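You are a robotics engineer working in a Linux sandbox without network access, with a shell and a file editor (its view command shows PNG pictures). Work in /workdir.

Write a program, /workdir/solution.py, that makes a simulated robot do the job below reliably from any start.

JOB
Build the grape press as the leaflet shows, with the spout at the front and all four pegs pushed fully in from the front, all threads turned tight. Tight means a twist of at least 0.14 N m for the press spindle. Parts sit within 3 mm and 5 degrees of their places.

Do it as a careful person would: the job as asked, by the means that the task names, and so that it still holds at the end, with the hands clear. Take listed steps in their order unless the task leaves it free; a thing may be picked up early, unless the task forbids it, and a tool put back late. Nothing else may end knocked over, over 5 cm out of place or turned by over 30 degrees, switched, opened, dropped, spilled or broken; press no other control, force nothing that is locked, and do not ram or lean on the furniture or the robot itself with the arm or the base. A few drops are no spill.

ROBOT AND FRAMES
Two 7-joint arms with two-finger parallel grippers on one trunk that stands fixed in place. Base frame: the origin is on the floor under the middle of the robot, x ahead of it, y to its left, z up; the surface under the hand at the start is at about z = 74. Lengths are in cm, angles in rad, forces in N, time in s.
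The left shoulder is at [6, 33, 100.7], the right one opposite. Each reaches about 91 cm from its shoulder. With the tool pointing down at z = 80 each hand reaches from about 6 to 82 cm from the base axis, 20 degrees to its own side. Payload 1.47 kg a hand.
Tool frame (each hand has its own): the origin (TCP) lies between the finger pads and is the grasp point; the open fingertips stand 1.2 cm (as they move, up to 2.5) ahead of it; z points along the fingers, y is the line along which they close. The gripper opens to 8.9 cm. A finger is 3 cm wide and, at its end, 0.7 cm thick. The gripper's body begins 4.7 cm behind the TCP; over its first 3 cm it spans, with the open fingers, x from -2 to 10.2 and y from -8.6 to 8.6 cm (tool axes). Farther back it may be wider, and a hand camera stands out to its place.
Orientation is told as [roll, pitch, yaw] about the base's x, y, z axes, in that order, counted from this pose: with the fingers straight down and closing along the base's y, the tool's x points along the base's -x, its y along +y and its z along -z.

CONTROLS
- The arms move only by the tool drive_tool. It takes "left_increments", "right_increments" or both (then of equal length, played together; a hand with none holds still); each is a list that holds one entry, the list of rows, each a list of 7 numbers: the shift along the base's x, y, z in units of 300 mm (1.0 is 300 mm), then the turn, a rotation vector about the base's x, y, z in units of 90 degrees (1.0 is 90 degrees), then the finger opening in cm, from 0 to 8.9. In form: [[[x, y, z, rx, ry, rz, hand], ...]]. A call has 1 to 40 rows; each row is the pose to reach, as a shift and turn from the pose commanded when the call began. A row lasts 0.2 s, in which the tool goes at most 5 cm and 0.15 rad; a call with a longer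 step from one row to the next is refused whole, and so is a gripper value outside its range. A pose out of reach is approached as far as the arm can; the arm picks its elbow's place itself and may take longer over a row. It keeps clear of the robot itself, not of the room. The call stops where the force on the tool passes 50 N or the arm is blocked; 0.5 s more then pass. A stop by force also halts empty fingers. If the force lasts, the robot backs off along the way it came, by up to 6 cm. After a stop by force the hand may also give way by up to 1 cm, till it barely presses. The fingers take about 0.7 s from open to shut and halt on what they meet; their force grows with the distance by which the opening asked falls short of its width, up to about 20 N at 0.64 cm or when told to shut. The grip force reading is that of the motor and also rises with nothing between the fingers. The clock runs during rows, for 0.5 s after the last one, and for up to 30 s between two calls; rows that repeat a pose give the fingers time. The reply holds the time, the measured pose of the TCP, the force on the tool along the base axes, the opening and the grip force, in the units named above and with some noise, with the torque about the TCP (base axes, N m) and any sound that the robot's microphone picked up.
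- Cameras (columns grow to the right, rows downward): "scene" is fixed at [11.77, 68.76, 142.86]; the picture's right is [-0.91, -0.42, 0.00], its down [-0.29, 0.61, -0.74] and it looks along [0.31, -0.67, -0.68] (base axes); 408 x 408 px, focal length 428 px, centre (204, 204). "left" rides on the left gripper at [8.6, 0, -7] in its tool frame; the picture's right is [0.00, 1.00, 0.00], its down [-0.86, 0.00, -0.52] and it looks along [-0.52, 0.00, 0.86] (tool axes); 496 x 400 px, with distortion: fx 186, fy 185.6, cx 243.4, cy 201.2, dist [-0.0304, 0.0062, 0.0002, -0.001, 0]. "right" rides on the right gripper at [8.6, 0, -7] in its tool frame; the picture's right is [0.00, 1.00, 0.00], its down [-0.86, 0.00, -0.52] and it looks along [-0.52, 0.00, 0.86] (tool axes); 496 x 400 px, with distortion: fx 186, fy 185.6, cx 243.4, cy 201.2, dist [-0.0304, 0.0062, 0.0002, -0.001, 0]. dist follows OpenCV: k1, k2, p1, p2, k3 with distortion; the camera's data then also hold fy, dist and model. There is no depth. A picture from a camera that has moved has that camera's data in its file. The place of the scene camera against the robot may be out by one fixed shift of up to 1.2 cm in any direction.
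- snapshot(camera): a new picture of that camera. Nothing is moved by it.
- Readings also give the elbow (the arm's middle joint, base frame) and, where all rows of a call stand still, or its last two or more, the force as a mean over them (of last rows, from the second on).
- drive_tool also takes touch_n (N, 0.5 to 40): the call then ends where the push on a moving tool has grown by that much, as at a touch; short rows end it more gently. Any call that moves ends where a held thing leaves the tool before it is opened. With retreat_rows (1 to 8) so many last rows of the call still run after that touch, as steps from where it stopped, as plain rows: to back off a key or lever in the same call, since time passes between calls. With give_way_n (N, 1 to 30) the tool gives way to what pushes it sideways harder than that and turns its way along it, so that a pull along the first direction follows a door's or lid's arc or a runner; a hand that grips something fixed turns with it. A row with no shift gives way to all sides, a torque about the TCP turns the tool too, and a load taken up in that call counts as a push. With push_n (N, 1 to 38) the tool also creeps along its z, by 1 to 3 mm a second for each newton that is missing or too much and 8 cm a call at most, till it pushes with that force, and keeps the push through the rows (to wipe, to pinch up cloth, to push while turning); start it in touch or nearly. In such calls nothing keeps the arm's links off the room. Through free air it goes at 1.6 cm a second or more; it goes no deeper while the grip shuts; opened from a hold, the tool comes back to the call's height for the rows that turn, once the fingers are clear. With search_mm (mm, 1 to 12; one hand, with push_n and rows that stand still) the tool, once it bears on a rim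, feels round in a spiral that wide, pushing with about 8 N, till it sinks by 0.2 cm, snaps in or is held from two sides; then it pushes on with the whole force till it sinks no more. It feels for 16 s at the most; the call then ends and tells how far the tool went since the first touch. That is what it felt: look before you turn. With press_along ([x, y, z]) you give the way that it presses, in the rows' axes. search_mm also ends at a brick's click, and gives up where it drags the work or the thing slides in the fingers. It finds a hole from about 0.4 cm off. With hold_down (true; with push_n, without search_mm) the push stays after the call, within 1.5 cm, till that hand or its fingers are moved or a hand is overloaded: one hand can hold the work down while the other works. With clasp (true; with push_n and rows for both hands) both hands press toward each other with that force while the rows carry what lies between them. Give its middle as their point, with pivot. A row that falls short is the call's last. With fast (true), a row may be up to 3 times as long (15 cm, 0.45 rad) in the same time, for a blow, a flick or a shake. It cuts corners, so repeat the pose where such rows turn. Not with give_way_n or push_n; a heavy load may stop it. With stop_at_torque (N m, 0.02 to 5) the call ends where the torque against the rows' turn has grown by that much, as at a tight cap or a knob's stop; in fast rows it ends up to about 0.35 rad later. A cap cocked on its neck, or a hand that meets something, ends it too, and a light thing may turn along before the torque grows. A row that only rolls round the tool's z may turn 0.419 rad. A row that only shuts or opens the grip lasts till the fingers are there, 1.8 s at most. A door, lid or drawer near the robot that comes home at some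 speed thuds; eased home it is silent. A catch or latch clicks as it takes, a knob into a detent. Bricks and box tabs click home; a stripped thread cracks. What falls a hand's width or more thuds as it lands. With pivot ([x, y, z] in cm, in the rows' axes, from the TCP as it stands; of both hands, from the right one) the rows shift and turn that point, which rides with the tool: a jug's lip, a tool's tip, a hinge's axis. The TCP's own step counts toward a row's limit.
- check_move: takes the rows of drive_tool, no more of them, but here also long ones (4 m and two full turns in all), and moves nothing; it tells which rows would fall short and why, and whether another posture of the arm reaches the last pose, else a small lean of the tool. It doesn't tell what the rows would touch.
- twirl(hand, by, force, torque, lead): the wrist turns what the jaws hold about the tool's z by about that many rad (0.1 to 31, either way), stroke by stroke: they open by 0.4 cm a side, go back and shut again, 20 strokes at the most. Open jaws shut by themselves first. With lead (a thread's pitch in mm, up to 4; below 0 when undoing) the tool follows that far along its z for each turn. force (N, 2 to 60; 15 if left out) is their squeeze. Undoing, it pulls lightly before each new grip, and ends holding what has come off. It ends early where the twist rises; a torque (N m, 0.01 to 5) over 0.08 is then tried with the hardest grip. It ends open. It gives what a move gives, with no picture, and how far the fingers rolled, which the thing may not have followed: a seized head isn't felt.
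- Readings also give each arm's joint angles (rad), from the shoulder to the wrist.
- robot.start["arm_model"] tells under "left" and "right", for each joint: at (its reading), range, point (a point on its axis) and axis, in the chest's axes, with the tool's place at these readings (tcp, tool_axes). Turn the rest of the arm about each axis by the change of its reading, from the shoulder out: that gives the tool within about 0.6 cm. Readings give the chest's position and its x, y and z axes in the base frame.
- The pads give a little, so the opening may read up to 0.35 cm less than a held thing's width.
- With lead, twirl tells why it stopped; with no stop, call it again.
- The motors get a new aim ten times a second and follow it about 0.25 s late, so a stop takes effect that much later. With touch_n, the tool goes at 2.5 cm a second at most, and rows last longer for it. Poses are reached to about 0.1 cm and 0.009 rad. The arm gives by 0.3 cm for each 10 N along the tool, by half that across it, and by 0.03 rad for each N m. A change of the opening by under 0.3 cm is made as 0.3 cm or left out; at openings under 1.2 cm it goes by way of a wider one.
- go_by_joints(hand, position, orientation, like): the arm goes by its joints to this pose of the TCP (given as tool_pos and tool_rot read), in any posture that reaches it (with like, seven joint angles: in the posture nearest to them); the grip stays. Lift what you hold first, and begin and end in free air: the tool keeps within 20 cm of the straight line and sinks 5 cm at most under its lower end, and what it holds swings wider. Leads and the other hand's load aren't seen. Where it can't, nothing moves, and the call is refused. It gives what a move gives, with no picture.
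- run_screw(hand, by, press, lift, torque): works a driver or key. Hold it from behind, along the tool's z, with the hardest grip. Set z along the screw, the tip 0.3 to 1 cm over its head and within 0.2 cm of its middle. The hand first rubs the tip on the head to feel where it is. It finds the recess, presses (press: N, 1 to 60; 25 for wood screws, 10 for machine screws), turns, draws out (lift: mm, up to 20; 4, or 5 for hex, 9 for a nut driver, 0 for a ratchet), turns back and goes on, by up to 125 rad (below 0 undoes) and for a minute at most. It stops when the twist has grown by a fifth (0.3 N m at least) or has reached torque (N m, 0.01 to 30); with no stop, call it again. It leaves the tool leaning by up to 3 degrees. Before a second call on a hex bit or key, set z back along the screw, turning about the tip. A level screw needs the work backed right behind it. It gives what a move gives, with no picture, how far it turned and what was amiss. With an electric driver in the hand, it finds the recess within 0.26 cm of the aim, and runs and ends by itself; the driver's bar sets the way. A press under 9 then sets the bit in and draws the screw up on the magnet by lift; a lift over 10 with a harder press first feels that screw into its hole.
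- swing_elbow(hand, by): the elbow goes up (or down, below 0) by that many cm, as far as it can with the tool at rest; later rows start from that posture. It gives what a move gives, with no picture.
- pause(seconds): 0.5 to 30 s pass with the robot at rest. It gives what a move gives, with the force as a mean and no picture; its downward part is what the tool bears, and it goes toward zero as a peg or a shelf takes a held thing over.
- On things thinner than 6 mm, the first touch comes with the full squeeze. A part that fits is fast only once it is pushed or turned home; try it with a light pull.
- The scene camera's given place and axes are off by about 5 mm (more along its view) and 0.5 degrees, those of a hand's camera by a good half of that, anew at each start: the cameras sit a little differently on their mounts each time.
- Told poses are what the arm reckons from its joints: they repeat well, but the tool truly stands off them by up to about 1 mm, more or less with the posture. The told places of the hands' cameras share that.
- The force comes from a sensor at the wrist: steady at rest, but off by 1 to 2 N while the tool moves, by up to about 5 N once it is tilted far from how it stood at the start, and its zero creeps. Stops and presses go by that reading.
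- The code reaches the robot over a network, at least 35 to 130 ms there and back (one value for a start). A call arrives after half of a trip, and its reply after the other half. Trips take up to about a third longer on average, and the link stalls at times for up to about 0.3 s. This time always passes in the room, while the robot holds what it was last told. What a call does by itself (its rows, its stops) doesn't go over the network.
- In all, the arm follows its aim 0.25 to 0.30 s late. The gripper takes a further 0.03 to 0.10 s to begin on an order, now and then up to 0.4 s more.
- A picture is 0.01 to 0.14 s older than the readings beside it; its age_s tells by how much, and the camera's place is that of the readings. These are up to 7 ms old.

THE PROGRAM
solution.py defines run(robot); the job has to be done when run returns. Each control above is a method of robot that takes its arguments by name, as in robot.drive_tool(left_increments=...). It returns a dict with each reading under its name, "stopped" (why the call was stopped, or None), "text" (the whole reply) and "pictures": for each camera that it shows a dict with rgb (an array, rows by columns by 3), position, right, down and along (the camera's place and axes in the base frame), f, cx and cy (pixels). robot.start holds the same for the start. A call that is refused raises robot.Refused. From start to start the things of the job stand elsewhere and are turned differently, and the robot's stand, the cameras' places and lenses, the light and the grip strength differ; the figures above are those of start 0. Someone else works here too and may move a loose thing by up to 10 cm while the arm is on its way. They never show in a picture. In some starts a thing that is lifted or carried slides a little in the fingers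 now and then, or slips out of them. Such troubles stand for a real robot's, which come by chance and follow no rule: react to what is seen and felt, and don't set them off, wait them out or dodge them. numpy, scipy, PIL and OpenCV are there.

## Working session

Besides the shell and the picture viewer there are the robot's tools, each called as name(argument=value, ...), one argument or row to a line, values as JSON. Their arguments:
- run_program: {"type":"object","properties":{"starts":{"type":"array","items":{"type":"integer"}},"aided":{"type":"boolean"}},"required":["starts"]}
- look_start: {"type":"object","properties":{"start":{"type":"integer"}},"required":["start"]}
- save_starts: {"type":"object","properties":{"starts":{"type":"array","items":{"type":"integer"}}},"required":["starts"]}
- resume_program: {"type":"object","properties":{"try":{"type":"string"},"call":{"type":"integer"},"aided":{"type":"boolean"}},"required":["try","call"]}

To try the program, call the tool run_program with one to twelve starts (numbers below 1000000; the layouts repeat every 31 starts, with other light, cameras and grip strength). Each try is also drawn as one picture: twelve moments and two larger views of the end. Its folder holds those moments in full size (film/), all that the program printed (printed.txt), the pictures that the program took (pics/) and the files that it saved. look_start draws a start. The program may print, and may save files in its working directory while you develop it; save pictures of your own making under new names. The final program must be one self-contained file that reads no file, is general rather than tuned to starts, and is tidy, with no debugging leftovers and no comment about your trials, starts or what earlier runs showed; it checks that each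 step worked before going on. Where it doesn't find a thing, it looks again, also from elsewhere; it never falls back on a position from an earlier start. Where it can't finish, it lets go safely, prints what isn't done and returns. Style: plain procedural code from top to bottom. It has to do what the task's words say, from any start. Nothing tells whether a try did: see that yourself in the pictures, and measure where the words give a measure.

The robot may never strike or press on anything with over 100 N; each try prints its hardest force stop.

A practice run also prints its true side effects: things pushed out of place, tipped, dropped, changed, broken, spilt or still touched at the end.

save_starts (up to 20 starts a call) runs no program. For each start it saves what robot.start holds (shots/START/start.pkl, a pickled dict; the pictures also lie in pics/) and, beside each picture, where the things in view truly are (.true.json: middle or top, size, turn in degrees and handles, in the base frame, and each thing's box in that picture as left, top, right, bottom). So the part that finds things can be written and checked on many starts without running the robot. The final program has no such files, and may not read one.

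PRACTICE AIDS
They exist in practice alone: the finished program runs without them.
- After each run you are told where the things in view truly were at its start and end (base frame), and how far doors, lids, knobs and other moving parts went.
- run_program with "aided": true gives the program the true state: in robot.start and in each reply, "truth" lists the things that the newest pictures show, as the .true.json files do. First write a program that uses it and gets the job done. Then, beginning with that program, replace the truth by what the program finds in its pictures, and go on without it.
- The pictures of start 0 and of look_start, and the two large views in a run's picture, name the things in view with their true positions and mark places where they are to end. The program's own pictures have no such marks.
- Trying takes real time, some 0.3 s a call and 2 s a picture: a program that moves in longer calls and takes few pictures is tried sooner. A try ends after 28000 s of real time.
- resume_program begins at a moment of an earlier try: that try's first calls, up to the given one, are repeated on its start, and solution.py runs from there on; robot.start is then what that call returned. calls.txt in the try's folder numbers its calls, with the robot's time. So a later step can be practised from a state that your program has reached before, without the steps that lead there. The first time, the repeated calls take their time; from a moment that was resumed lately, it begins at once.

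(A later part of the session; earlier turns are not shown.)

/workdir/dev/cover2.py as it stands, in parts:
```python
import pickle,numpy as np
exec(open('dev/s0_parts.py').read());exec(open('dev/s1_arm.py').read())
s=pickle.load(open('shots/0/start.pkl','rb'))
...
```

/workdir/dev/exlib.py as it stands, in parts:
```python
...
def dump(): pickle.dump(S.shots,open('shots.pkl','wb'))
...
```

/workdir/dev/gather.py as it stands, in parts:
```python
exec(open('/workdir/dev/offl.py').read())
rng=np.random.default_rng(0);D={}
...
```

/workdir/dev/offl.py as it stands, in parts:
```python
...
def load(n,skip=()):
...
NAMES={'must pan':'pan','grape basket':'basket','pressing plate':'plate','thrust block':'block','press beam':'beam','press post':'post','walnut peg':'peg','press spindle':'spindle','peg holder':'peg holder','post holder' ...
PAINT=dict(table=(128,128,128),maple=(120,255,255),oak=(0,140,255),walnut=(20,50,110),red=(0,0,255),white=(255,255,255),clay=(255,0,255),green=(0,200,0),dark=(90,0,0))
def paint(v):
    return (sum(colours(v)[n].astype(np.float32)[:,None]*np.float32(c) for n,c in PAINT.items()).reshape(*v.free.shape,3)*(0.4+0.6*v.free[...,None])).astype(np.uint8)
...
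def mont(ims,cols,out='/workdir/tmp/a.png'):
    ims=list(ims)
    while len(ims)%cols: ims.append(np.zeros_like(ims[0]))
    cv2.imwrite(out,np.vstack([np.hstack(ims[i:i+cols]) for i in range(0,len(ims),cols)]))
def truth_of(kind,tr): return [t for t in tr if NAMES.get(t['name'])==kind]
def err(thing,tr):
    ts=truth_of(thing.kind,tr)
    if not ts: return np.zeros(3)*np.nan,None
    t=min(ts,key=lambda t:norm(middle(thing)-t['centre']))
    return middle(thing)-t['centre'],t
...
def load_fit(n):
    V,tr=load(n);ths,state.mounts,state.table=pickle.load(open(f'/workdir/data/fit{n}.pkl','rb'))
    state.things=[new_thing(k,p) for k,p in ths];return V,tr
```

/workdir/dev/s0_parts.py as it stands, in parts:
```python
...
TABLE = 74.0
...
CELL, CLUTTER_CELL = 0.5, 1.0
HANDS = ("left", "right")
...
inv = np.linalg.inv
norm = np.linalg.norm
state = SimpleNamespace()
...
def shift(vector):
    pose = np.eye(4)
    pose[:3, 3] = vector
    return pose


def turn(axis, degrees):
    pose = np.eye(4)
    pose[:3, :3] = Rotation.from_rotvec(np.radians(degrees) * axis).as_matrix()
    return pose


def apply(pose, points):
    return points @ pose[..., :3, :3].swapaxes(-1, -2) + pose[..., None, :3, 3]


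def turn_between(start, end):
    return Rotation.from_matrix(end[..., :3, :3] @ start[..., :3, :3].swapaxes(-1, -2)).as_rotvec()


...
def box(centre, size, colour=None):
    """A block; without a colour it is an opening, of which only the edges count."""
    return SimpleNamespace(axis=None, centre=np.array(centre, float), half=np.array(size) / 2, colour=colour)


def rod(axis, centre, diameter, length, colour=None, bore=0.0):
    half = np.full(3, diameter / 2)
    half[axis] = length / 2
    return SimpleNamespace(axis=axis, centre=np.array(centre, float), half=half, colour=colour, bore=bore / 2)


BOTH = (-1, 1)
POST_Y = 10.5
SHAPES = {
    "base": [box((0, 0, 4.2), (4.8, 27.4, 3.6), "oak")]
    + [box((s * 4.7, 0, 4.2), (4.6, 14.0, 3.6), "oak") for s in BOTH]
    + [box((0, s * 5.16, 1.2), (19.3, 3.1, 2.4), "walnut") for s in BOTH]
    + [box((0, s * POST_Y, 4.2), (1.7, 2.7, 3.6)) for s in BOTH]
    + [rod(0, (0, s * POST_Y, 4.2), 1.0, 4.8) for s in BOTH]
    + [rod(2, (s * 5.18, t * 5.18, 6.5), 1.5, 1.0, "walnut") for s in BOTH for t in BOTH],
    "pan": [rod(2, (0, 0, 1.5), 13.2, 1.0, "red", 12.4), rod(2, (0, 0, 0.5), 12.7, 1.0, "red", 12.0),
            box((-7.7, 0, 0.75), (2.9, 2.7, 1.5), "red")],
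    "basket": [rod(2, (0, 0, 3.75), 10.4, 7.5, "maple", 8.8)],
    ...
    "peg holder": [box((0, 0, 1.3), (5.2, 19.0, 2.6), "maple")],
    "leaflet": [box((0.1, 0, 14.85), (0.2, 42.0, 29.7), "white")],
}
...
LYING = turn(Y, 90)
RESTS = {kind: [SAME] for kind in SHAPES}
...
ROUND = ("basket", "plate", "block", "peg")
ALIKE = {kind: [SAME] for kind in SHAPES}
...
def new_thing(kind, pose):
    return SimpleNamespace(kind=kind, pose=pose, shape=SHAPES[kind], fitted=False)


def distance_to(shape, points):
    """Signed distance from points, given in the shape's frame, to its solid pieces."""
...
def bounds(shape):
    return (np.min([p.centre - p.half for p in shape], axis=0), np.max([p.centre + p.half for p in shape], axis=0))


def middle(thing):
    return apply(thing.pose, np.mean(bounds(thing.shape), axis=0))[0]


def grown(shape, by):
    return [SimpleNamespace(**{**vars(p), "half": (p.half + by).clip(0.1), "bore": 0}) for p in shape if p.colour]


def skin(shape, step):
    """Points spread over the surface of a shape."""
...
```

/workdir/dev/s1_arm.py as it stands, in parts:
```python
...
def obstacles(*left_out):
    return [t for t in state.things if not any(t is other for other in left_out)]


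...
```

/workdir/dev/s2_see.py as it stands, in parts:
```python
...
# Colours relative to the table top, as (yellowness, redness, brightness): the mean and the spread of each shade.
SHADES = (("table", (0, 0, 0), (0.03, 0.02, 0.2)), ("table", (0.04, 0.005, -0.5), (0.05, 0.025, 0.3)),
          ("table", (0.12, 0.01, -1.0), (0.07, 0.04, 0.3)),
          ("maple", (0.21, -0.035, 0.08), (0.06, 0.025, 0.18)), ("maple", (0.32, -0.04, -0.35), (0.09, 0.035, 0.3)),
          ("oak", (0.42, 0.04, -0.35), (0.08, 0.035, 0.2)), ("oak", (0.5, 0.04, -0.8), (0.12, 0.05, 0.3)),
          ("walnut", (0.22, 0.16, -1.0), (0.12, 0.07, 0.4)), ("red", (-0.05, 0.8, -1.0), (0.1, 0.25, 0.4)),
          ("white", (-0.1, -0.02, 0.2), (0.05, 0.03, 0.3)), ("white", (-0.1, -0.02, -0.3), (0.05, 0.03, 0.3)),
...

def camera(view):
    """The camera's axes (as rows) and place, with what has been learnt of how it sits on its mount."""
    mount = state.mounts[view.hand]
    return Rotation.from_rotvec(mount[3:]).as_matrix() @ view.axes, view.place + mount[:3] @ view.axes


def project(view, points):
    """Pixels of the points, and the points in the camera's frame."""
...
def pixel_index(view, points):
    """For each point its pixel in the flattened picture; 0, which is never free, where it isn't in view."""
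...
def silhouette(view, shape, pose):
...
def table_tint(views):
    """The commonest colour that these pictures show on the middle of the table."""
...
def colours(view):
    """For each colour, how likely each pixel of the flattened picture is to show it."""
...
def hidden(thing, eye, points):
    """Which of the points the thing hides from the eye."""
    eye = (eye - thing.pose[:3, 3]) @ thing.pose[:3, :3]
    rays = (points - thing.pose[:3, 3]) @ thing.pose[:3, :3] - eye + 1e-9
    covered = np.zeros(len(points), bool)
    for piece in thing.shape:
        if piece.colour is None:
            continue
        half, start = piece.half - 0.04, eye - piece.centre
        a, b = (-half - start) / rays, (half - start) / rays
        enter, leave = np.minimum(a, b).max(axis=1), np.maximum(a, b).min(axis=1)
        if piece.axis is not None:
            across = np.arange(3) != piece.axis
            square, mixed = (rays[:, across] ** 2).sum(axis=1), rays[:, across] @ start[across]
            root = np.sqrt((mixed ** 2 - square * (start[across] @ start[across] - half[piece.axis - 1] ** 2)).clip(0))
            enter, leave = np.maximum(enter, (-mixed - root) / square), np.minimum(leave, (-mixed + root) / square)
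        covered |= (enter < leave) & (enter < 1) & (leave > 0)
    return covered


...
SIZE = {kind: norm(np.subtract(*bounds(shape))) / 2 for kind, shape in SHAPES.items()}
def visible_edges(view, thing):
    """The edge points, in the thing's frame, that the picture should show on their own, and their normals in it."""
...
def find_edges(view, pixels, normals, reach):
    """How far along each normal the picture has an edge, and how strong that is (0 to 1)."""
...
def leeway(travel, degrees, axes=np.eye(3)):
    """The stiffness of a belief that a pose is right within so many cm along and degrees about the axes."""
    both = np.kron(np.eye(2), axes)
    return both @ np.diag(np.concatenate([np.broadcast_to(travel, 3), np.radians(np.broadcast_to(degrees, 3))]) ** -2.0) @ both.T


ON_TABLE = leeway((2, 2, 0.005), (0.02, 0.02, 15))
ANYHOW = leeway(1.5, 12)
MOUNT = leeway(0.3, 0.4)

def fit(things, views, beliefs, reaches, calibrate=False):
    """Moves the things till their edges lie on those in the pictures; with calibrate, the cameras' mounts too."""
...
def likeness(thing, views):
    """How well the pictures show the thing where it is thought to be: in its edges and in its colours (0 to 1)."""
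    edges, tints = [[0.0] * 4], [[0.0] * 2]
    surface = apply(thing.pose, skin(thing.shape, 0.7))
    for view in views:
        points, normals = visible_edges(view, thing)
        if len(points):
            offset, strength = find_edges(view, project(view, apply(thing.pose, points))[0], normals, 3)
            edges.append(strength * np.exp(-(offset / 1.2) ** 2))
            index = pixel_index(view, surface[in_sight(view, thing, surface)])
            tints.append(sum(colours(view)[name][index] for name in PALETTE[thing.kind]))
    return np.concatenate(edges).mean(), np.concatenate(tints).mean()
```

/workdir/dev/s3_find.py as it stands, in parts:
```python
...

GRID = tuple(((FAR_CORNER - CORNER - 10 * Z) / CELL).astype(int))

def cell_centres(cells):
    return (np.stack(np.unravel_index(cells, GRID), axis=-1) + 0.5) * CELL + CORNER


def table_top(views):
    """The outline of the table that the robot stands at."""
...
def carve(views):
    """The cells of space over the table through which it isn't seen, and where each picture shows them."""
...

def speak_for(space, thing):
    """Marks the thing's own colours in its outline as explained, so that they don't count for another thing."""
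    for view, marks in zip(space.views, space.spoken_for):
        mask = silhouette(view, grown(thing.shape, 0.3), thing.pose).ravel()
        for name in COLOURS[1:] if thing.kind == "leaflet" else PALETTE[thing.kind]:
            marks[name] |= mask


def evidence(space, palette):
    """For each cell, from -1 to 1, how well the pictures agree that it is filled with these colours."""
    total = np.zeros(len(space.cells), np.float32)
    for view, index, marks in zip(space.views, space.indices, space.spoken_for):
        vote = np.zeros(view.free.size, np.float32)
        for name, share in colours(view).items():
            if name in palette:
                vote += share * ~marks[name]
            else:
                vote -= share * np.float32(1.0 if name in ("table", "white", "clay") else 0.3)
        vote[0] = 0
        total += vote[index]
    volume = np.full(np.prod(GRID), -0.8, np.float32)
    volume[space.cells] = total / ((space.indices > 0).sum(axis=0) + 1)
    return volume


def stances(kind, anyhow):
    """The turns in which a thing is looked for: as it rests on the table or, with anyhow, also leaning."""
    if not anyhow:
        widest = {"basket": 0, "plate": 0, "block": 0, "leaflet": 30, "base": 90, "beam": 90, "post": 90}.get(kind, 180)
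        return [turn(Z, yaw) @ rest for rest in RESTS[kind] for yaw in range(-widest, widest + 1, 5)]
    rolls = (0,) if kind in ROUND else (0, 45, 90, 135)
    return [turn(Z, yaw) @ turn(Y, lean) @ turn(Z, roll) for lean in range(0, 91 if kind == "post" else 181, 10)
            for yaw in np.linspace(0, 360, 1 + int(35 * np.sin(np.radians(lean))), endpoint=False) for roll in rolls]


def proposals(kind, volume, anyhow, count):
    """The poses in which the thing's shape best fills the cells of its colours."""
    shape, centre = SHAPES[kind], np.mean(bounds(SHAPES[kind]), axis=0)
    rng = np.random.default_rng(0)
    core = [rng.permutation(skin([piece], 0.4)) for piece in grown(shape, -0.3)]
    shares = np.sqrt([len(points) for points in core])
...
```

View /workdir/tmp/a.png

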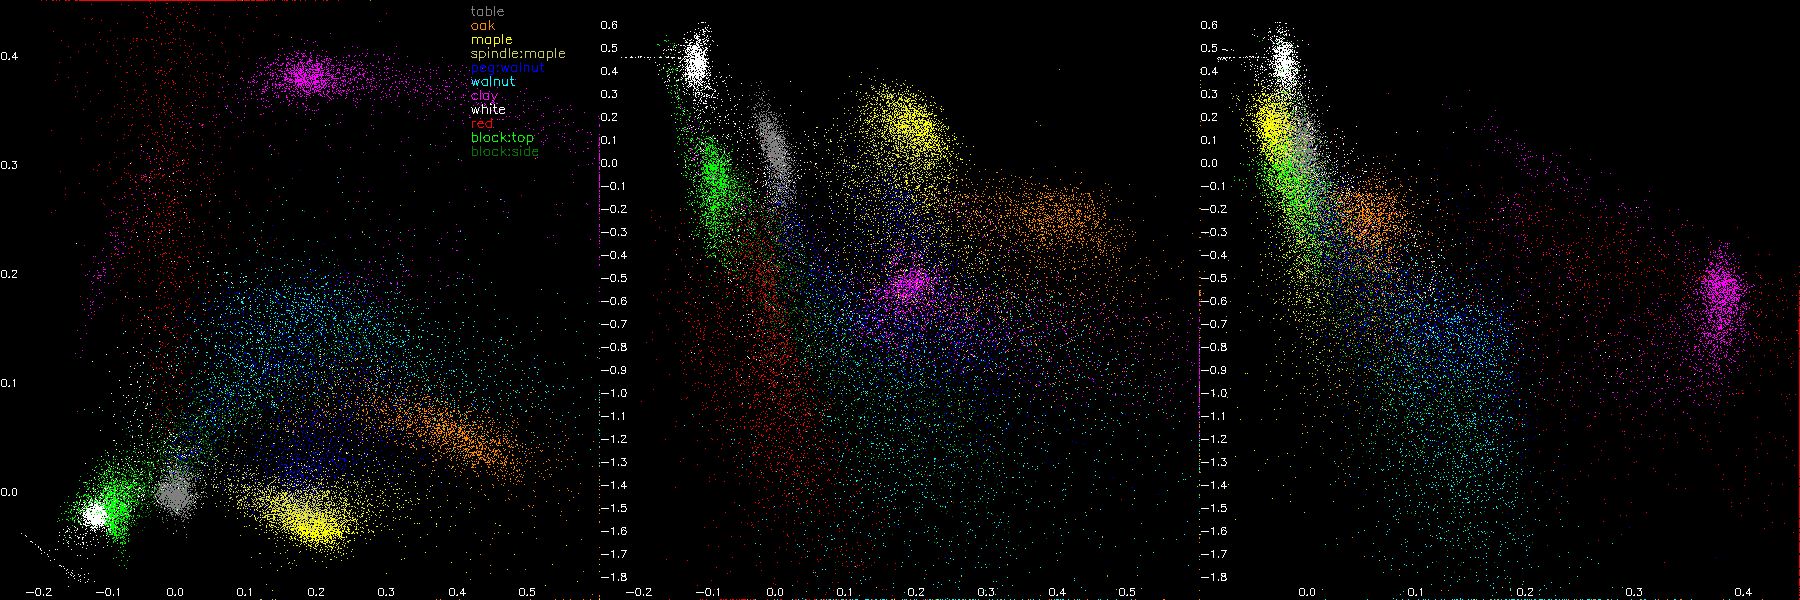

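```bash
cd /workdir && python3 - <<'EOF'
s=open('dev/s2_see.py').read()
old=s[s.index('SHADES = ('):s.index('\n\ndef camera')]
new='''SHADES = (("table", (0, 0, 0.03), (0.022, 0.014, 0.16)), ("table", (0.02, 0, -0.4), (0.03, 0.018, 0.25)),
          ("table", (0.09, 0.015, -1.0), (0.06, 0.03, 0.3)),
          ("maple", (0.19, -0.03, 0.13), (0.05, 0.016, 0.15)), ("maple", (0.22, -0.015, -0.4), (0.08, 0.022, 0.3)),
          ("oak", (0.39, 0.055, -0.27), (0.08, 0.024, 0.15)), ("oak", (0.44, 0.06, -0.8), (0.1, 0.035, 0.3)),
          ("walnut", (0.2, 0.13, -0.95), (0.11, 0.04, 0.35)), ("walnut", (0.1, 0.075, -0.6), (0.06, 0.03, 0.25)),
          ("red", (-0.01, 0.7, -1.1), (0.06, 0.2, 0.35)), ("red", (-0.03, 0.28, -0.55), (0.05, 0.1, 0.25)),
          ("paper", (-0.11, -0.022, 0.43), (0.028, 0.018, 0.12)), ("steel", (-0.09, -0.01, -0.1), (0.028, 0.02, 0.22)),
          ("clay", (0.2, 0.38, -0.58), (0.07, 0.03, 0.18)), ("clay", (0.42, 0.34, -0.8), (0.14, 0.06, 0.25)),
          ("floor", (0.38, 0.22, -0.15), (0.12, 0.06, 0.25)), ("green", (0.3, -0.65, -0.35), (0.14, 0.2, 0.35)),
          ("dark", (-0.1, 0.02, -1.3), (0.15, 0.1, 0.5)))
COLOURS = tuple(dict.fromkeys(name for name, _, _ in SHADES))
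PALETTE = {kind: {piece.colour for piece in shape} - {None} for kind, shape in SHAPES.items()}
PALETTE.update({"basket": {"maple", "dark"}, "plate": {"maple"}, "block": {"walnut", "steel"}})
'''
s=s.replace(old,new)
open('dev/s2_see.py','w').write(s)
s=open('dev/s0_parts.py').read()
s=s.replace('(0.2, 42.0, 29.7), "white")','(0.2, 42.0, 29.7), "paper")')
open('dev/s0_parts.py','w').write(s)
s=open('dev/s3_find.py').read()
s=s.replace('("table", "white", "clay")','("table", "paper", "floor")')
open('dev/s3_find.py','w').write(s)
s=open('dev/offl.py').read()
s=s.replace("white=(255,255,255)","paper=(255,255,255),steel=(255,200,120),floor=(180,130,200)")
open('dev/offl.py','w').write(s)
EOF
cat > dev/t1.py <<'EOF'
exec(open('/workdir/dev/offl.py').read())
ims=[]
for n,ks in((6,(5,8,17)),(18,(7,3,14)),(9,(6,13,18))):
    V,tr=load(n)
    ims+=[paint(V[k])[:335] for k in ks]
mont(ims,3)
EOF
python3 dev/t1.py
```

```text
(no output)
```

View /workdir/tmp/a.png

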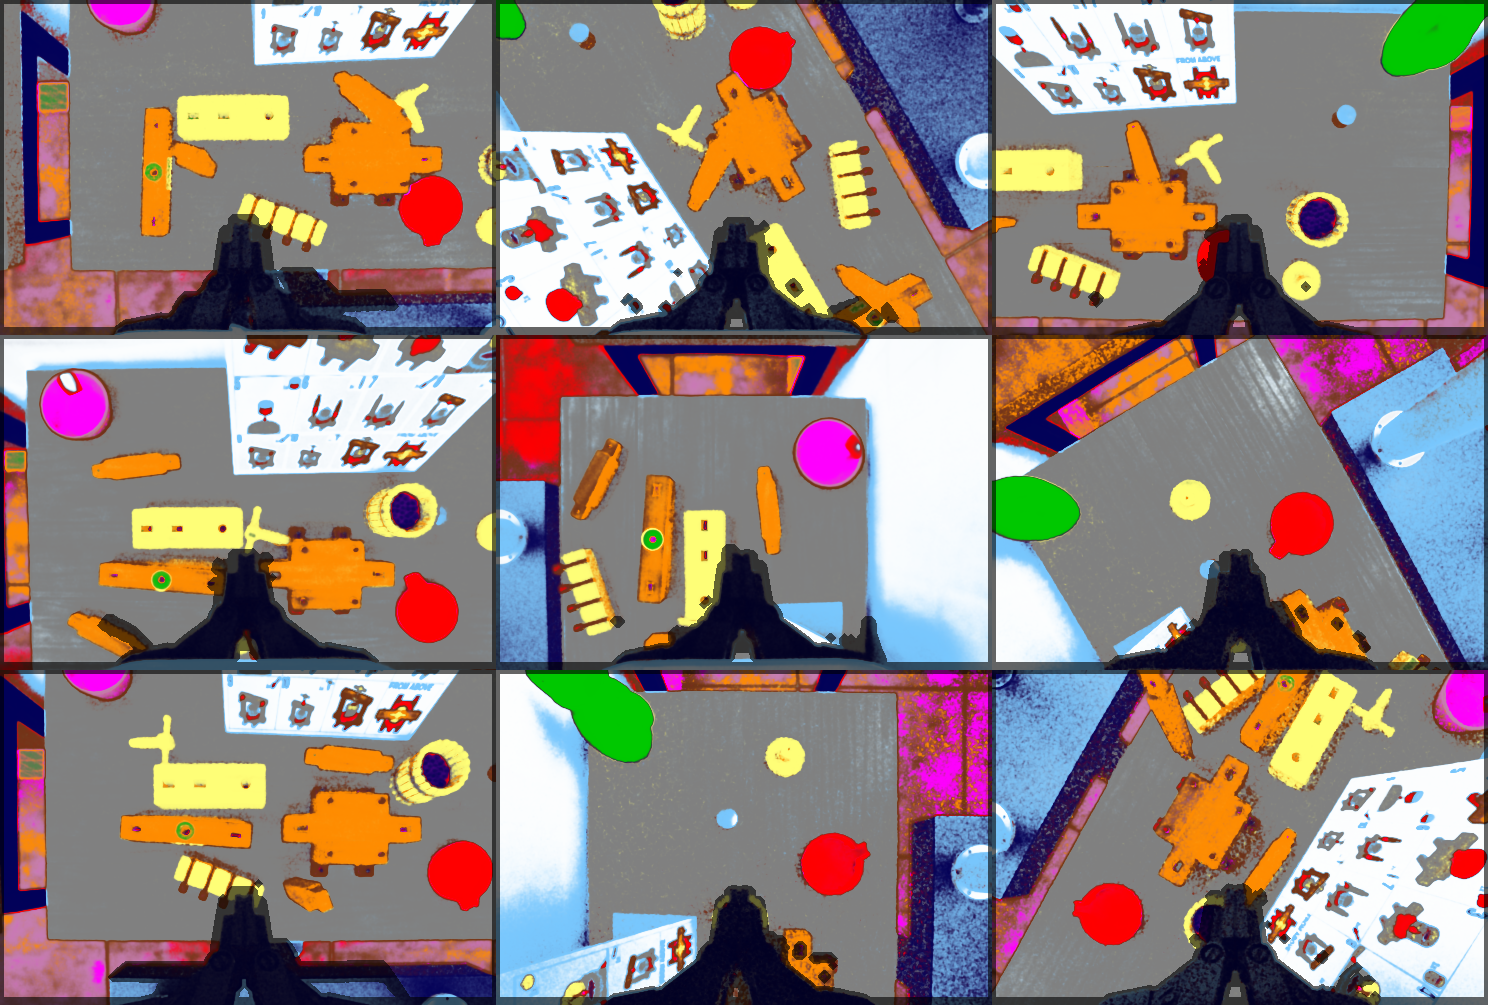

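```bash
cd /workdir && python3 - <<'EOF'
s=open('dev/s3_find.py').read()
s=s[:s.index('def speak_for')]
s+='''def speak_for(space, thing):
    """Marks the thing's own colours in its outline as explained, so that they don't count for another thing."""
    for view, marks in zip(space.views, space.spoken_for):
        mask = silhouette(view, grown(thing.shape, 0.3), thing.pose).ravel()
        for name in {"leaflet": COLOURS[1:], "beam": ("oak", "walnut", "green")}.get(thing.kind, PALETTE[thing.kind]):
            marks[name] |= mask


def evidence(space, palette):
    """For each cell, from -1 to 1, how well the pictures agree that it is filled with these colours."""
    total = np.zeros(len(space.cells), np.float32)
    for view, index, marks in zip(space.views, space.indices, space.spoken_for):
        vote = np.zeros(view.free.size, np.float32)
        for name, share in colours(view).items():
            if name in palette:
                vote += share * ~marks[name]
            else:
                vote -= share * np.float32(1.0 if name in ("table", "paper", "floor") else 0.3)
        if "paper" in palette:
            vote = cv2.morphologyEx(vote.reshape(view.free.shape), cv2.MORPH_CLOSE, np.ones((41, 41))).ravel()
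        vote[0] = 0
        total += vote[index]
    volume = np.full(np.prod(GRID), -0.8, np.float32)
    volume[space.cells] = total / ((space.indices > 0).sum(axis=0) + 1)
    return volume


def stances(kind, anyhow):
    """The turns in which a thing is looked for: as it rests on the table or, with anyhow, also leaning."""
    if not anyhow:
        widest = {"basket": 0, "plate": 0, "block": 0, "leaflet": 30, "base": 90, "beam": 90, "post": 90}.get(kind, 180)
        return [turn(Z, yaw) @ rest for rest in RESTS[kind] for yaw in range(-widest, widest + 1, 5)]
    rolls = (0,) if kind in ROUND else range(0, 360 if kind == "pan" else 180, 45)
    return [turn(Z, yaw) @ turn(Y, lean) @ turn(Z, roll) for lean in range(0, 91 if kind == "post" else 181, 10)
            for yaw in np.linspace(0, 360, 1 + int(35 * np.sin(np.radians(lean))), endpoint=False) for roll in rolls]


def proposals(kind, volume, anyhow, count):
    """The poses in which the thing's shape best fills the cells of its colours, with none of them round it."""
    shape, centre = SHAPES[kind], np.mean(bounds(SHAPES[kind]), axis=0)
    rng = np.random.default_rng(0)
    core = [rng.permutation(skin([piece], 0.4)) for piece in grown(shape, -0.3)]
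    shares = np.sqrt([len(points) for points in core])
    core = rng.permutation(np.vstack([points[:int(100 * share / shares.sum())] for points, share in zip(core, shares)]))
    halo = rng.permutation(skin(grown(shape, 1.2), 0.7))[:80]
    strides = np.array([GRID[1] * GRID[2], GRID[2], 1])
    filled = np.flatnonzero(volume > 0.15)
    filled = filled if len(filled) < 20000 or not anyhow else rng.choice(filled, 20000, replace=False)
    found = []
    for stance in stances(kind, anyhow):
        inner, outer = (np.rint((points - centre) @ stance[:3, :3].T / CELL).astype(int) for points in (core, halo))
        outer = outer[(outer[:, 2] <= inner[:, 2].max()) & (outer[:, 2] >= inner[:, 2].min())]
        level = apply(stance, centre)[0, 2]
        cells = filled if anyhow else filled[filled % GRID[2] == int(level / CELL)]
        for used, keep in ((8, 300), (100, 6)):
            scores = volume.take(cells[:, None] + inner[:used] @ strides, mode="clip").mean(axis=1) \\
                - 0.6 * volume.take(cells[:, None] + outer[:used] @ strides, mode="clip").clip(0).mean(axis=1)
            best = np.argsort(-scores)[:keep]
            cells, scores = cells[best], scores[best]
        for score, place in zip(scores, cell_centres(cells)):
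            place = place if anyhow else np.array([*place[:2], TABLE + level])
            found.append((score, shift(place - apply(stance, centre)[0]) @ stance))
    chosen = []
    for score, pose in sorted(found, key=lambda item: -item[0]):
        if score > 0 and len(chosen) < count and not any(near(kind, pose, other, 1.2, 15) for other in chosen):
            chosen.append(pose)
    return chosen


def offset(kind, pose, other):
    """How far, in cm and in degrees, a thing in this pose is from looking like one in the other."""
    centre = np.mean(bounds(SHAPES[kind]), axis=0)
    if kind in ROUND:
        angle = np.arccos(np.clip(pose[:3, 2] @ other[:3, 2], -1, 1))
    else:
        angle = min(norm(turn_between(pose @ alike, other)) for alike in ALIKE[kind])
    return norm(apply(pose, centre) - apply(other, centre)), np.degrees(angle)


def near(kind, pose, other, travel, degrees):
    distance, angle = offset(kind, pose, other)
    return distance < travel and angle < degrees


def best_views(thing, views, count=8):
    """The nearest pictures that show most of the thing."""
    points = apply(thing.pose, skin(thing.shape, 2.0))
    worth = [(pixel_index(view, points) > 0).mean() ** 2 / norm(view.place - middle(thing)) for view in views]
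    return [views[k] for k in np.argsort(worth)[::-1][:count] if worth[k] > 0]


def tried_out(kind, pose, belief, views):
    """A thing fitted to the pictures from this first guess, with the merit that it has there."""
    thing = new_thing(kind, pose)
    thing.belief, thing.views = belief, best_views(thing, views)
    fit([thing], thing.views, [belief], (6, 5, 4, 3, 2.5, 2.5))
    points = apply(thing.pose, skin(thing.shape, 1.0))
    clash = -min([points[:, 2].min() - TABLE] + [distance_to(t.shape, apply(inv(t.pose), points)).min() for t in state.things])
    thing.merit = likeness(thing, thing.views) * (0.92 if belief is ANYHOW else 1) - 0.2 * max(0, clash - 0.7)
    return thing


def search(kind, space):
    """The likeliest thing of this kind among what isn't accounted for; None if there is no likely one."""
    volume = evidence(space, PALETTE[kind])
    guesses = [(pose, ON_TABLE) for pose in proposals(kind, volume, False, 6)]
    for holder in state.things:
        if (kind, holder.kind) == ("peg", "peg holder"):
            slots = [holder.pose @ alike @ shift((-2.75, y, 2.4)) @ LYING for alike in ALIKE[holder.kind] for y in PEG_SLOTS]
            guesses += [(pose, SEATED) for pose in slots
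                        if not any(t.kind == kind and near(kind, t.pose, pose, 3, 181) for t in state.things)]
    found = [tried_out(kind, *guess, space.views) for guess in guesses]
    if kind in ("post", "spindle") or kind in PARTS and max((t.merit for t in found), default=0) < CONVINCING:
        found += [tried_out(kind, pose, ANYHOW, space.views) for pose in proposals(kind, volume, True, 6)]
    return max((t for t in found if t.merit > PLAUSIBLE), key=lambda t: t.merit, default=None)


def missing():
    """The kinds of the things whose places aren't known, as often as one is missing."""
    kinds = list(INVENTORY)
    for thing in state.things:
        kinds.remove(thing.kind)
    return kinds


def map_clutter(space):
    """Notes how far each spot is from the jugs and dishes that stand on the table."""
    solid = ndimage.binary_opening((evidence(space, {"green", "clay"}) > 0.2).reshape(GRID))
    pieces = ndimage.label(solid)[0]
    sizes = np.bincount(pieces[..., :8].ravel())
    solid &= np.isin(pieces, np.flatnonzero(sizes > 200))
    coarse = np.pad(ndimage.maximum_filter(solid, 2)[1::2, 1::2, 1::2], ((0, 0), (0, 0), (0, 10)))
    return ndimage.distance_transform_edt(~coarse) - 1.0 if coarse.any() else np.full(coarse.shape, 9.0)


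def take_stock(views):
    """Checks the known things against these pictures of the whole table, and looks for the others."""
    first = state.table is None
    if first:
        state.tints = {hand: table_tint([view for view in views if view.hand == hand]) for hand in HANDS}
        state.table = table_top(views)
    space = carve(views)
    for thing in [t for t in state.things if not t.fitted]:
        state.things = obstacles(thing)
        again = tried_out(thing.kind, thing.pose, thing.belief, views)
        if again.merit > 0.75 * min(thing.merit, 0.6):
            thing.pose, thing.views = again.pose, again.views
            state.things.append(thing)
    for thing in state.things:
        speak_for(space, thing)
    for kind in missing():
        thing = search(kind, space)
        if thing:
            state.things.append(thing)
            speak_for(space, thing)
        if first and kind in ("basket", "spindle"):
            fit(state.things, views, [t.belief for t in state.things], (4, 3, 3, 2.5, 2.5, 2), calibrate=True)
    if first:
        state.clutter = map_clutter(space)
'''
s=s.replace('''GRID = tuple(''','''INVENTORY = ("base", "beam", "post holder", "peg holder", "pan", "basket", "leaflet", "plate", "block",
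             "post", "post", "spindle", "peg", "peg", "peg", "peg")
PLAUSIBLE, CONVINCING = 0.2, 0.4
GRID = tuple(''')
open('dev/s3_find.py','w').write(s)
s=open('dev/s2_see.py').read()
s=s.replace('return np.concatenate(edges).mean(), np.concatenate(tints).mean()','return np.concatenate(edges).mean() * np.sqrt(np.concatenate(tints).mean())')
s=s.replace('is thought to be: in its edges and in its colours (0 to 1)','is thought to be, by its edges and its colours (0 to 1)')
s=s.replace('MOUNT = leeway','SEATED = leeway(0.4, 3)\nMOUNT = leeway')
open('dev/s2_see.py','w').write(s)
s=open('dev/s0_parts.py').read()
s=s.replace('POST_Y = 10.5\n','POST_Y = 10.5\nPEG_SLOTS = (-6.9, -2.3, 2.3, 6.9)\nPARTS = ("pan", "basket", "plate", "block", "post", "peg", "beam", "spindle")\n')
s=s.replace('shape=SHAPES[kind], fitted=False)','shape=SHAPES[kind], fitted=False, belief=None, views=[], merit=0)')
open('dev/s0_parts.py','w').write(s)
EOF
cat > dev/t2.py <<'EOF'
exec(open('/workdir/dev/offl.py').read())
for n in map(int,sys.argv[1:]):
    V,tr=load(n);t=time.time();state.table=None;take_stock(V)
    o=f'L{n} {time.time()-t:.0f}s missing {missing()} clutter {(state.clutter<0).sum()} |'
    E=[err(th,tr)[0] for th in state.things if th.kind not in('base','leaflet')];c=np.nanmedian(E,axis=0)*(1,1,0)
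    for th in state.things:
        e,tt=err(th,tr);e=norm(e-c+(th.kind=='leaflet')*2.1*X)
        o+=' %s%s %.2f/%s'%(th.kind[:6],'*' if th.belief is ANYHOW else '',th.merit,'%.1f'%e if not e>.3 else '!!%.1f'%e)
    print(o,'common',c,flush=True)
    pickle.dump(([(t.kind,t.pose,t.belief is ANYHOW) for t in state.things],state.mounts,state.table,state.clutter),open(f'/workdir/data/stock{n}.pkl','wb'))
EOF
cat > dev/par.sh <<'EOF'
#!/bin/bash
# par.sh script args... : splits args over two processes
export OMP_NUM_THREADS=1 OPENBLAS_NUM_THREADS=1
s=$1; shift; a=("$@"); h=$(( (${#a[@]}+1)/2 ))
python3 $s "${a[@]:0:$h}" > /workdir/tmp/o1.txt 2>&1 &
python3 $s "${a[@]:$h}" > /workdir/tmp/o2.txt 2>&1; wait; cat /workdir/tmp/o1.txt /workdir/tmp/o2.txt
EOF
chmod +x dev/par.sh; dev/par.sh dev/t2.py 0 1 4 6 7 9 12 16 18 21 25 30
```

```text
L0 37s missing ['leaflet'] clutter 4392 | base 0.44/nan beam 0.44/0.0 post h 0.55/0.0 peg ho 0.55/0.0 pan 0.45/0.0 basket* 0.34/!!0.3 plate 0.65/0.1 block 0.54/0.1 post* 0.64/0.1 post 0.53/0.1 spindl* 0.40/0.2 peg 0.59/0.0 peg 0.59/0.0 peg 0.58/0.0 peg 0.56/0.1 common [ 0.1   0.13 -0.  ]
L1 40s missing [] clutter 5236 | base 0.43/nan beam 0.50/0.1 post h 0.59/0.1 peg ho 0.47/0.0 pan* 0.37/0.2 basket 0.33/0.1 leafle 0.60/!!0.6 plate 0.68/0.1 block 0.59/0.1 post 0.61/0.1 post* 0.56/0.2 spindl* 0.38/0.3 peg 0.53/0.1 peg 0.51/0.1 peg 0.51/0.1 peg 0.51/0.1 common [ 0.01 -0.11 -0.  ]
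L4 36s missing [] clutter 5384 | base 0.37/nan beam 0.37/0.1 post h 0.50/0.0 peg ho 0.42/0.0 pan 0.41/0.2 basket* 0.33/!!0.7 leafle 0.63/!!0.5 plate 0.68/0.0 block 0.49/0.1 post 0.56/0.1 post 0.44/0.1 spindl 0.46/0.1 peg 0.56/0.1 peg 0.52/0.0 peg 0.51/0.0 peg 0.51/0.0 common [-0.02 -0.19 -0.  ]
L6 35s missing [] clutter 5260 | base 0.39/nan beam* 0.47/0.3 post h 0.52/0.0 peg ho 0.51/0.0 pan* 0.54/0.2 basket 0.41/0.1 leafle 0.67/!!0.5 plate 0.65/0.0 block 0.63/0.0 post* 0.46/0.1 post 0.38/0.0 spindl 0.45/0.1 peg 0.54/0.1 peg 0.53/0.1 peg 0.53/0.1 peg 0.49/0.1 common [-0.11  0.02 -0.  ]
L7 31s missing [] clutter 4975 | base 0.40/nan beam 0.43/0.1 post h 0.52/0.1 peg ho 0.52/0.1 pan 0.35/0.1 basket* 0.32/0.2 leafle 0.67/!!0.4 plate 0.68/0.0 block 0.58/0.0 post 0.54/0.0 post 0.51/0.0 spindl 0.48/0.1 peg 0.52/0.1 peg 0.50/0.1 peg 0.50/0.1 peg 0.49/0.1 common [-0.1  -0.09 -0.  ]
L9 31s missing ['leaflet'] clutter 5043 | base 0.53/nan beam 0.54/0.0 post h 0.66/0.0 peg ho 0.48/0.0 pan 0.52/0.1 basket 0.36/0.0 plate 0.63/0.0 block 0.56/0.0 post 0.59/0.1 post 0.42/0.0 spindl 0.47/0.2 peg 0.63/0.1 peg 0.62/0.1 peg 0.59/0.1 peg 0.57/0.0 common [-0.01  0.01  0.  ]
L12 37s missing ['leaflet', 'block'] clutter 4470 | base 0.49/nan beam 0.45/0.1 post h 0.61/0.0 peg ho 0.45/0.0 pan 0.64/0.0 basket* 0.33/0.2 plate 0.66/0.1 post 0.62/0.0 post* 0.52/0.2 spindl 0.41/0.2 peg 0.60/0.1 peg 0.53/0.1 peg 0.51/0.1 peg 0.50/0.1 common [ 0.   -0.05 -0.  ]
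L16 44s missing ['leaflet'] clutter 5116 | base 0.49/nan beam* 0.53/0.1 post h 0.66/0.0 peg ho 0.49/0.1 pan* 0.44/!!0.5 basket* 0.35/0.3 plate 0.72/0.1 block 0.59/0.2 post 0.49/0.0 post* 0.47/0.2 spindl* 0.41/0.2 peg 0.58/0.1 peg 0.57/0.1 peg 0.55/0.0 peg 0.54/0.1 common [-0.17 -0.02  0.  ]
L18 39s missing ['block'] clutter 5336 | base 0.40/nan beam 0.42/0.1 post h 0.46/0.1 peg ho 0.47/0.1 pan* 0.32/0.3 basket 0.38/0.1 leafle 0.21/!!4.7 plate 0.68/0.2 post* 0.55/0.2 post 0.52/0.1 spindl 0.46/0.3 peg 0.54/0.1 peg 0.52/0.1 peg 0.51/0.1 peg 0.50/0.0 common [-0.19 -0.08 -0.  ]
L21 28s missing [] clutter 4524 | base 0.61/nan beam 0.66/0.0 post h 0.86/0.1 peg ho 0.59/0.1 pan 0.53/0.3 basket 0.41/0.1 leafle 0.46/!!3.3 plate 0.65/0.0 block 0.55/0.1 post 0.64/0.1 post 0.64/0.1 spindl* 0.42/0.2 peg 0.57/0.1 peg 0.56/0.1 peg 0.56/0.1 peg 0.53/0.2 common [0.09 0.11 0.  ]
L25 32s missing ['leaflet'] clutter 5073 | base 0.31/nan beam* 0.28/!!0.5 post h 0.26/0.1 peg ho 0.44/0.0 pan 0.41/0.1 basket 0.31/0.1 plate 0.56/0.1 block 0.49/0.1 post 0.64/0.0 post* 0.57/0.1 spindl 0.47/0.1 peg 0.59/0.1 peg 0.57/0.0 peg 0.56/0.1 peg 0.54/0.2 common [ 0.07 -0.09 -0.  ]
L30 32s missing [] clutter 5424 | base 0.40/nan beam 0.43/0.0 post h 0.55/0.0 peg ho 0.51/0.0 pan 0.48/0.1 basket* 0.35/0.1 leafle 0.61/!!0.5 plate 0.64/0.1 block 0.57/0.1 post* 0.56/0.2 post 0.50/0.2 spindl 0.44/0.1 peg 0.53/0.1 peg 0.51/0.1 peg 0.51/0.1 peg 0.49/0.1 common [-0.1  -0.12 -0.  ]
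```

```bash
cd /workdir && python3 - <<'EOF'
s=open('dev/s2_see.py').read()
s=s.replace('''            enter, leave = np.maximum(enter, (-mixed - root) / square), np.minimum(leave, (-mixed + root) / square)
''','''            enter, leave = np.maximum(enter, (-mixed - root) / square), np.minimum(leave, (-mixed + root) / square)
            ends = start[across] + np.stack([enter, leave.clip(None, 1)])[..., None] * rays[:, across]
            enter[(norm(ends, axis=2) < piece.bore + 0.04).all(axis=0)] = 1
''')
open('dev/s2_see.py','w').write(s)
s=open('dev/s0_parts.py').read()
s=s.replace('''    "pan": [rod(2, (0, 0, 1.5), 13.2, 1.0, "red", 12.4), rod(2, (0, 0, 0.5), 12.7, 1.0, "red", 12.0),
            box((-7.7, 0, 0.75), (2.9, 2.7, 1.5), "red")],''','''    "pan": [rod(2, (0, 0, 1.0), 12.6, 2.0, "red", 12.0), rod(2, (0, 0, 2.0), 13.2, 0, "red", 12.5),
            rod(2, (0, 0, 0.2), 12.0, 0.4, "red"), box((-7.7, 0, 0.75), (2.9, 2.7, 1.5), "red")],''')
open('dev/s0_parts.py','w').write(s)
EOF
cat >> dev/offl.py <<'EOF'
def crop(v,th,size=300,half=None,things=None):
    c,l=project(v,middle(th)[None]);r=(half or SIZE[th.kind]*1.05)*v.focal[0]/l[0,2];s=size/2/r
    M=np.float32([[s,0,size/2-s*c[0,0]],[0,s,size/2-s*c[0,1]]])
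    im=cv2.warpAffine(v.rgb[:,:,::-1],M,(size,size),flags=cv2.INTER_CUBIC)
    m=cv2.warpAffine((~v.free).astype(np.uint8),M,(size,size),flags=0);im[m>0]//=np.uint8([1,2,2])
    for t in [th] if things is None else things:
        p,n=visible_edges(v,t)
        if not len(p): continue
        q=project(v,apply(t.pose,p))[0];o,st=find_edges(v,q,n,3)
        for a,g in zip(q@M[:,:2].T+M[:,2],st*np.exp(-(o/1.2)**2)): cv2.circle(im,(int(a[0]*16),int(a[1]*16)),18,(255,255,0) if g>.5 else (255,0,255),-1,cv2.LINE_AA,4)
    return im
EOF
cat > dev/t3.py <<'EOF'
exec(open('/workdir/dev/offl.py').read())
V,tr=load_fit(18);ims=[]
for kind in('pan','basket','spindle','block'):
    th=[t for t in state.things if t.kind==kind][0]
    print(kind,likeness(th,best_views(th,V)))
    for v in best_views(th,V,6): ims.append(crop(v,th,260,max(4,SIZE[kind])))
mont(ims,6)
EOF
python3 dev/t3.py
```

```text
pan 0.5424761327244507
basket 0.4918582936744332
spindle 0.5030993642366072
block 0.5814271820029273
```

View /workdir/tmp/a.png

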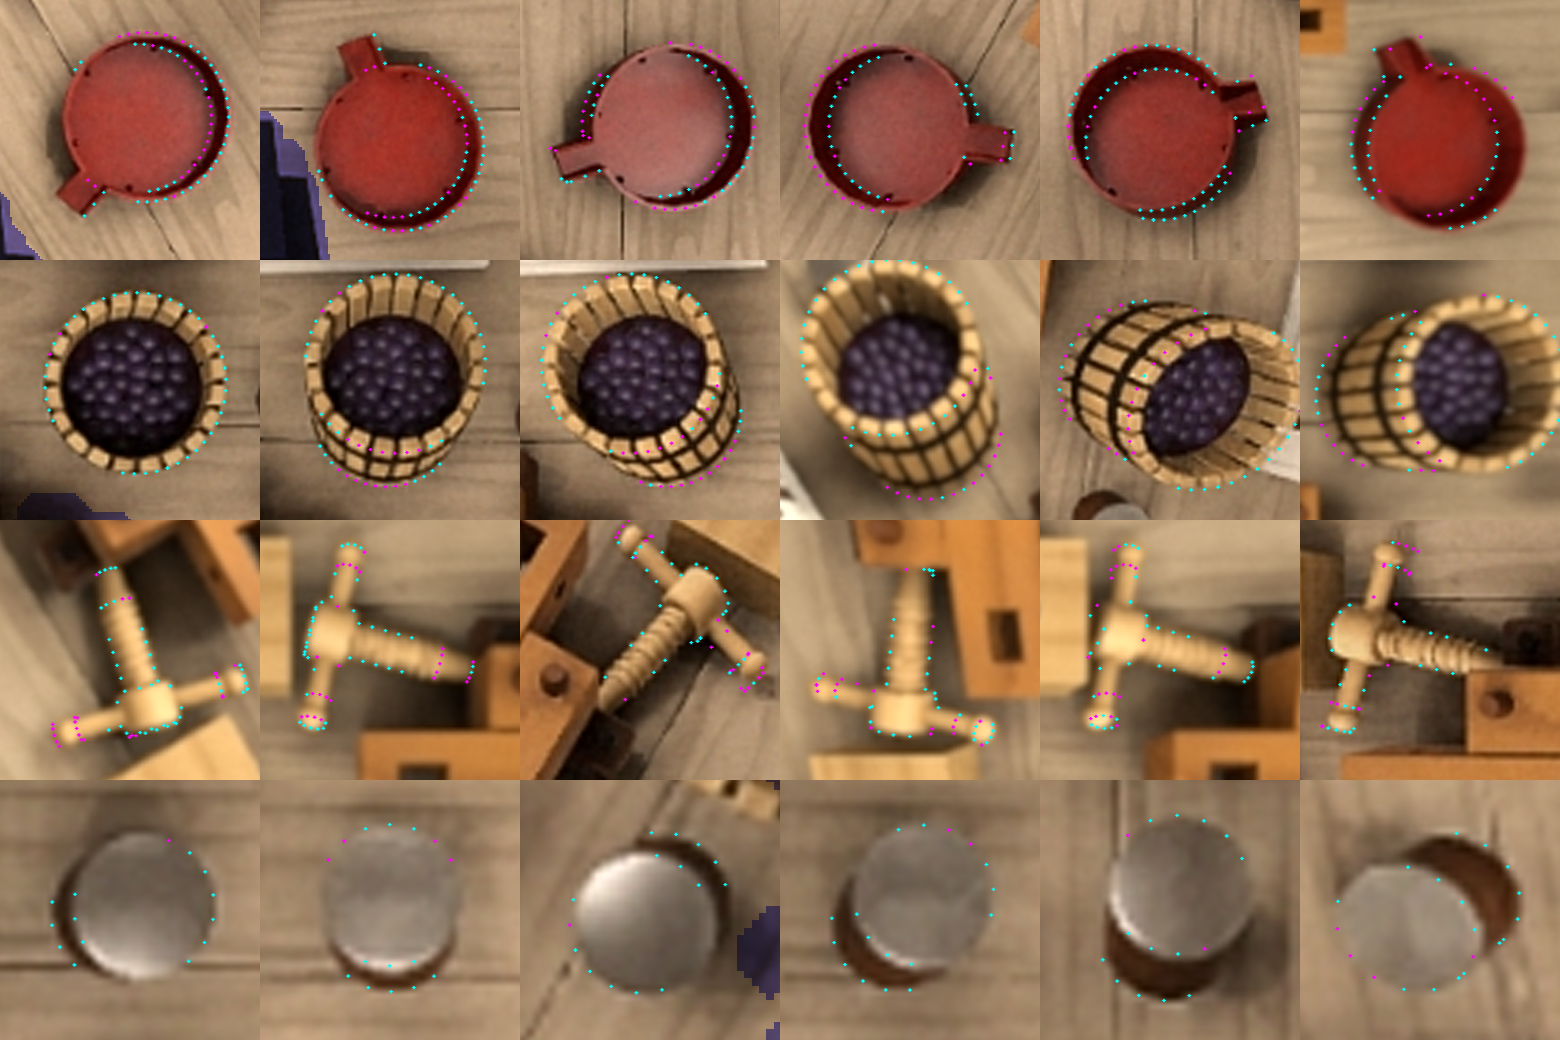

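```bash
cd /workdir && cat > dev/rings.py <<'EOF'
exec(open('/workdir/dev/offl.py').read())
res={}
G={'basket':(np.arange(8,11.01,.05),np.arange(-.4,8.01,.1)),'pan':(np.arange(11,13.8,.05),np.arange(-.4,2.61,.05)),'plate':(np.arange(0.2,9.2,.1),np.arange(-.4,4.61,.1)),'block':(np.arange(3.4,4.8,.05),np.arange(-.4,2.91,.05))}
for n in (0,1,9,12,21,30):
    V,tr=load_fit(n)
    c=np.nanmedian([err(th,tr)[0] for th in state.things if th.kind not in('base','leaflet')],axis=0)*(1,1,0)
    for kind,(ds,zs) in G.items():
        th=[t for t in state.things if t.kind==kind][0];t=truth_of(kind,tr)[0];y=np.radians(t['yaw']+90)
        ctr=np.array([*t['centre'][:2],74])+c+(kind=='pan')*1.27*np.array([np.cos(y),np.sin(y),0])
        for v in best_views(th,V,6):
            e=camera(v)[1]-ctr;a0=np.arctan2(e[1],e[0])
            g=np.sqrt(sum((cv2.Sobel(v.contrast,cv2.CV_32F,*k,ksize=1)**2).sum(2) for k in((1,0),(0,1)))).clip(0,25)*v.free
            for side,aa in (('near',np.linspace(-1.2,1.2,20)),('far',np.pi+np.linspace(-1.2,1.2,20)),):
                P=ctr+np.stack(np.broadcast_arrays(ds[None,:,None]/2*np.cos(a0+aa),ds[None,:,None]/2*np.sin(a0+aa),zs[:,None,None]),-1)
                px=project(v,P)[0].astype(np.float32)
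                res[kind,side]=res.get((kind,side),0)+cv2.remap(g.astype(np.float32),px.reshape(-1,20,2),None,cv2.INTER_LINEAR).mean(1).reshape(len(zs),len(ds))
for (kind,side),m in res.items():
    ds,zs=G[kind];m=m/36;pk=np.argwhere((ndimage.maximum_filter(m,7)==m))
    print(kind,side,[(round(ds[j],2),round(zs[i],2),round(float(m[i,j]),1)) for i,j in sorted(pk,key=lambda p:-m[tuple(p)])[:6]])
EOF
python3 dev/rings.py | sed 's/np.float64//g'
```

```text
basket near [((8.7), (7.4), 25.0), ((10.15), (6.2), 23.3), ((8.35), (5.0), 20.9), ((9.15), (4.5), 20.9), ((9.35), (4.6), 20.9), ((10.2), (5.1), 20.9)]
basket far [((8.8), (4.6), 22.1), ((8.9), (7.4), 18.3), ((10.15), (7.5), 16.0), ((11.0), (6.3), 15.7), ((11.0), (-0.4), 13.7), ((8.0), (-0.4), 12.7)]
pan near [((13.25), (1.85), 21.6), ((12.95), (0.85), 21.3), ((11.0), (2.6), 5.0)]
pan far [((12.85), (2.05), 23.2), ((12.35), (0.2), 9.3), ((11.0), (-0.1), 7.5)]
plate near [((0.6), (3.5), 24.9), ((0.2), (4.6), 24.3), ((0.7), (4.6), 24.3), ((8.5), (1.2), 23.2), ((2.9), (3.1), 16.3), ((1.0), (-0.4), 12.7)]
plate far [((0.6), (4.0), 24.9), ((8.5), (1.2), 18.7)]
block near [((4.25), (2.1), 20.0), ((4.0), (-0.15), 19.1)]
block far [((4.35), (2.25), 11.0)]
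```

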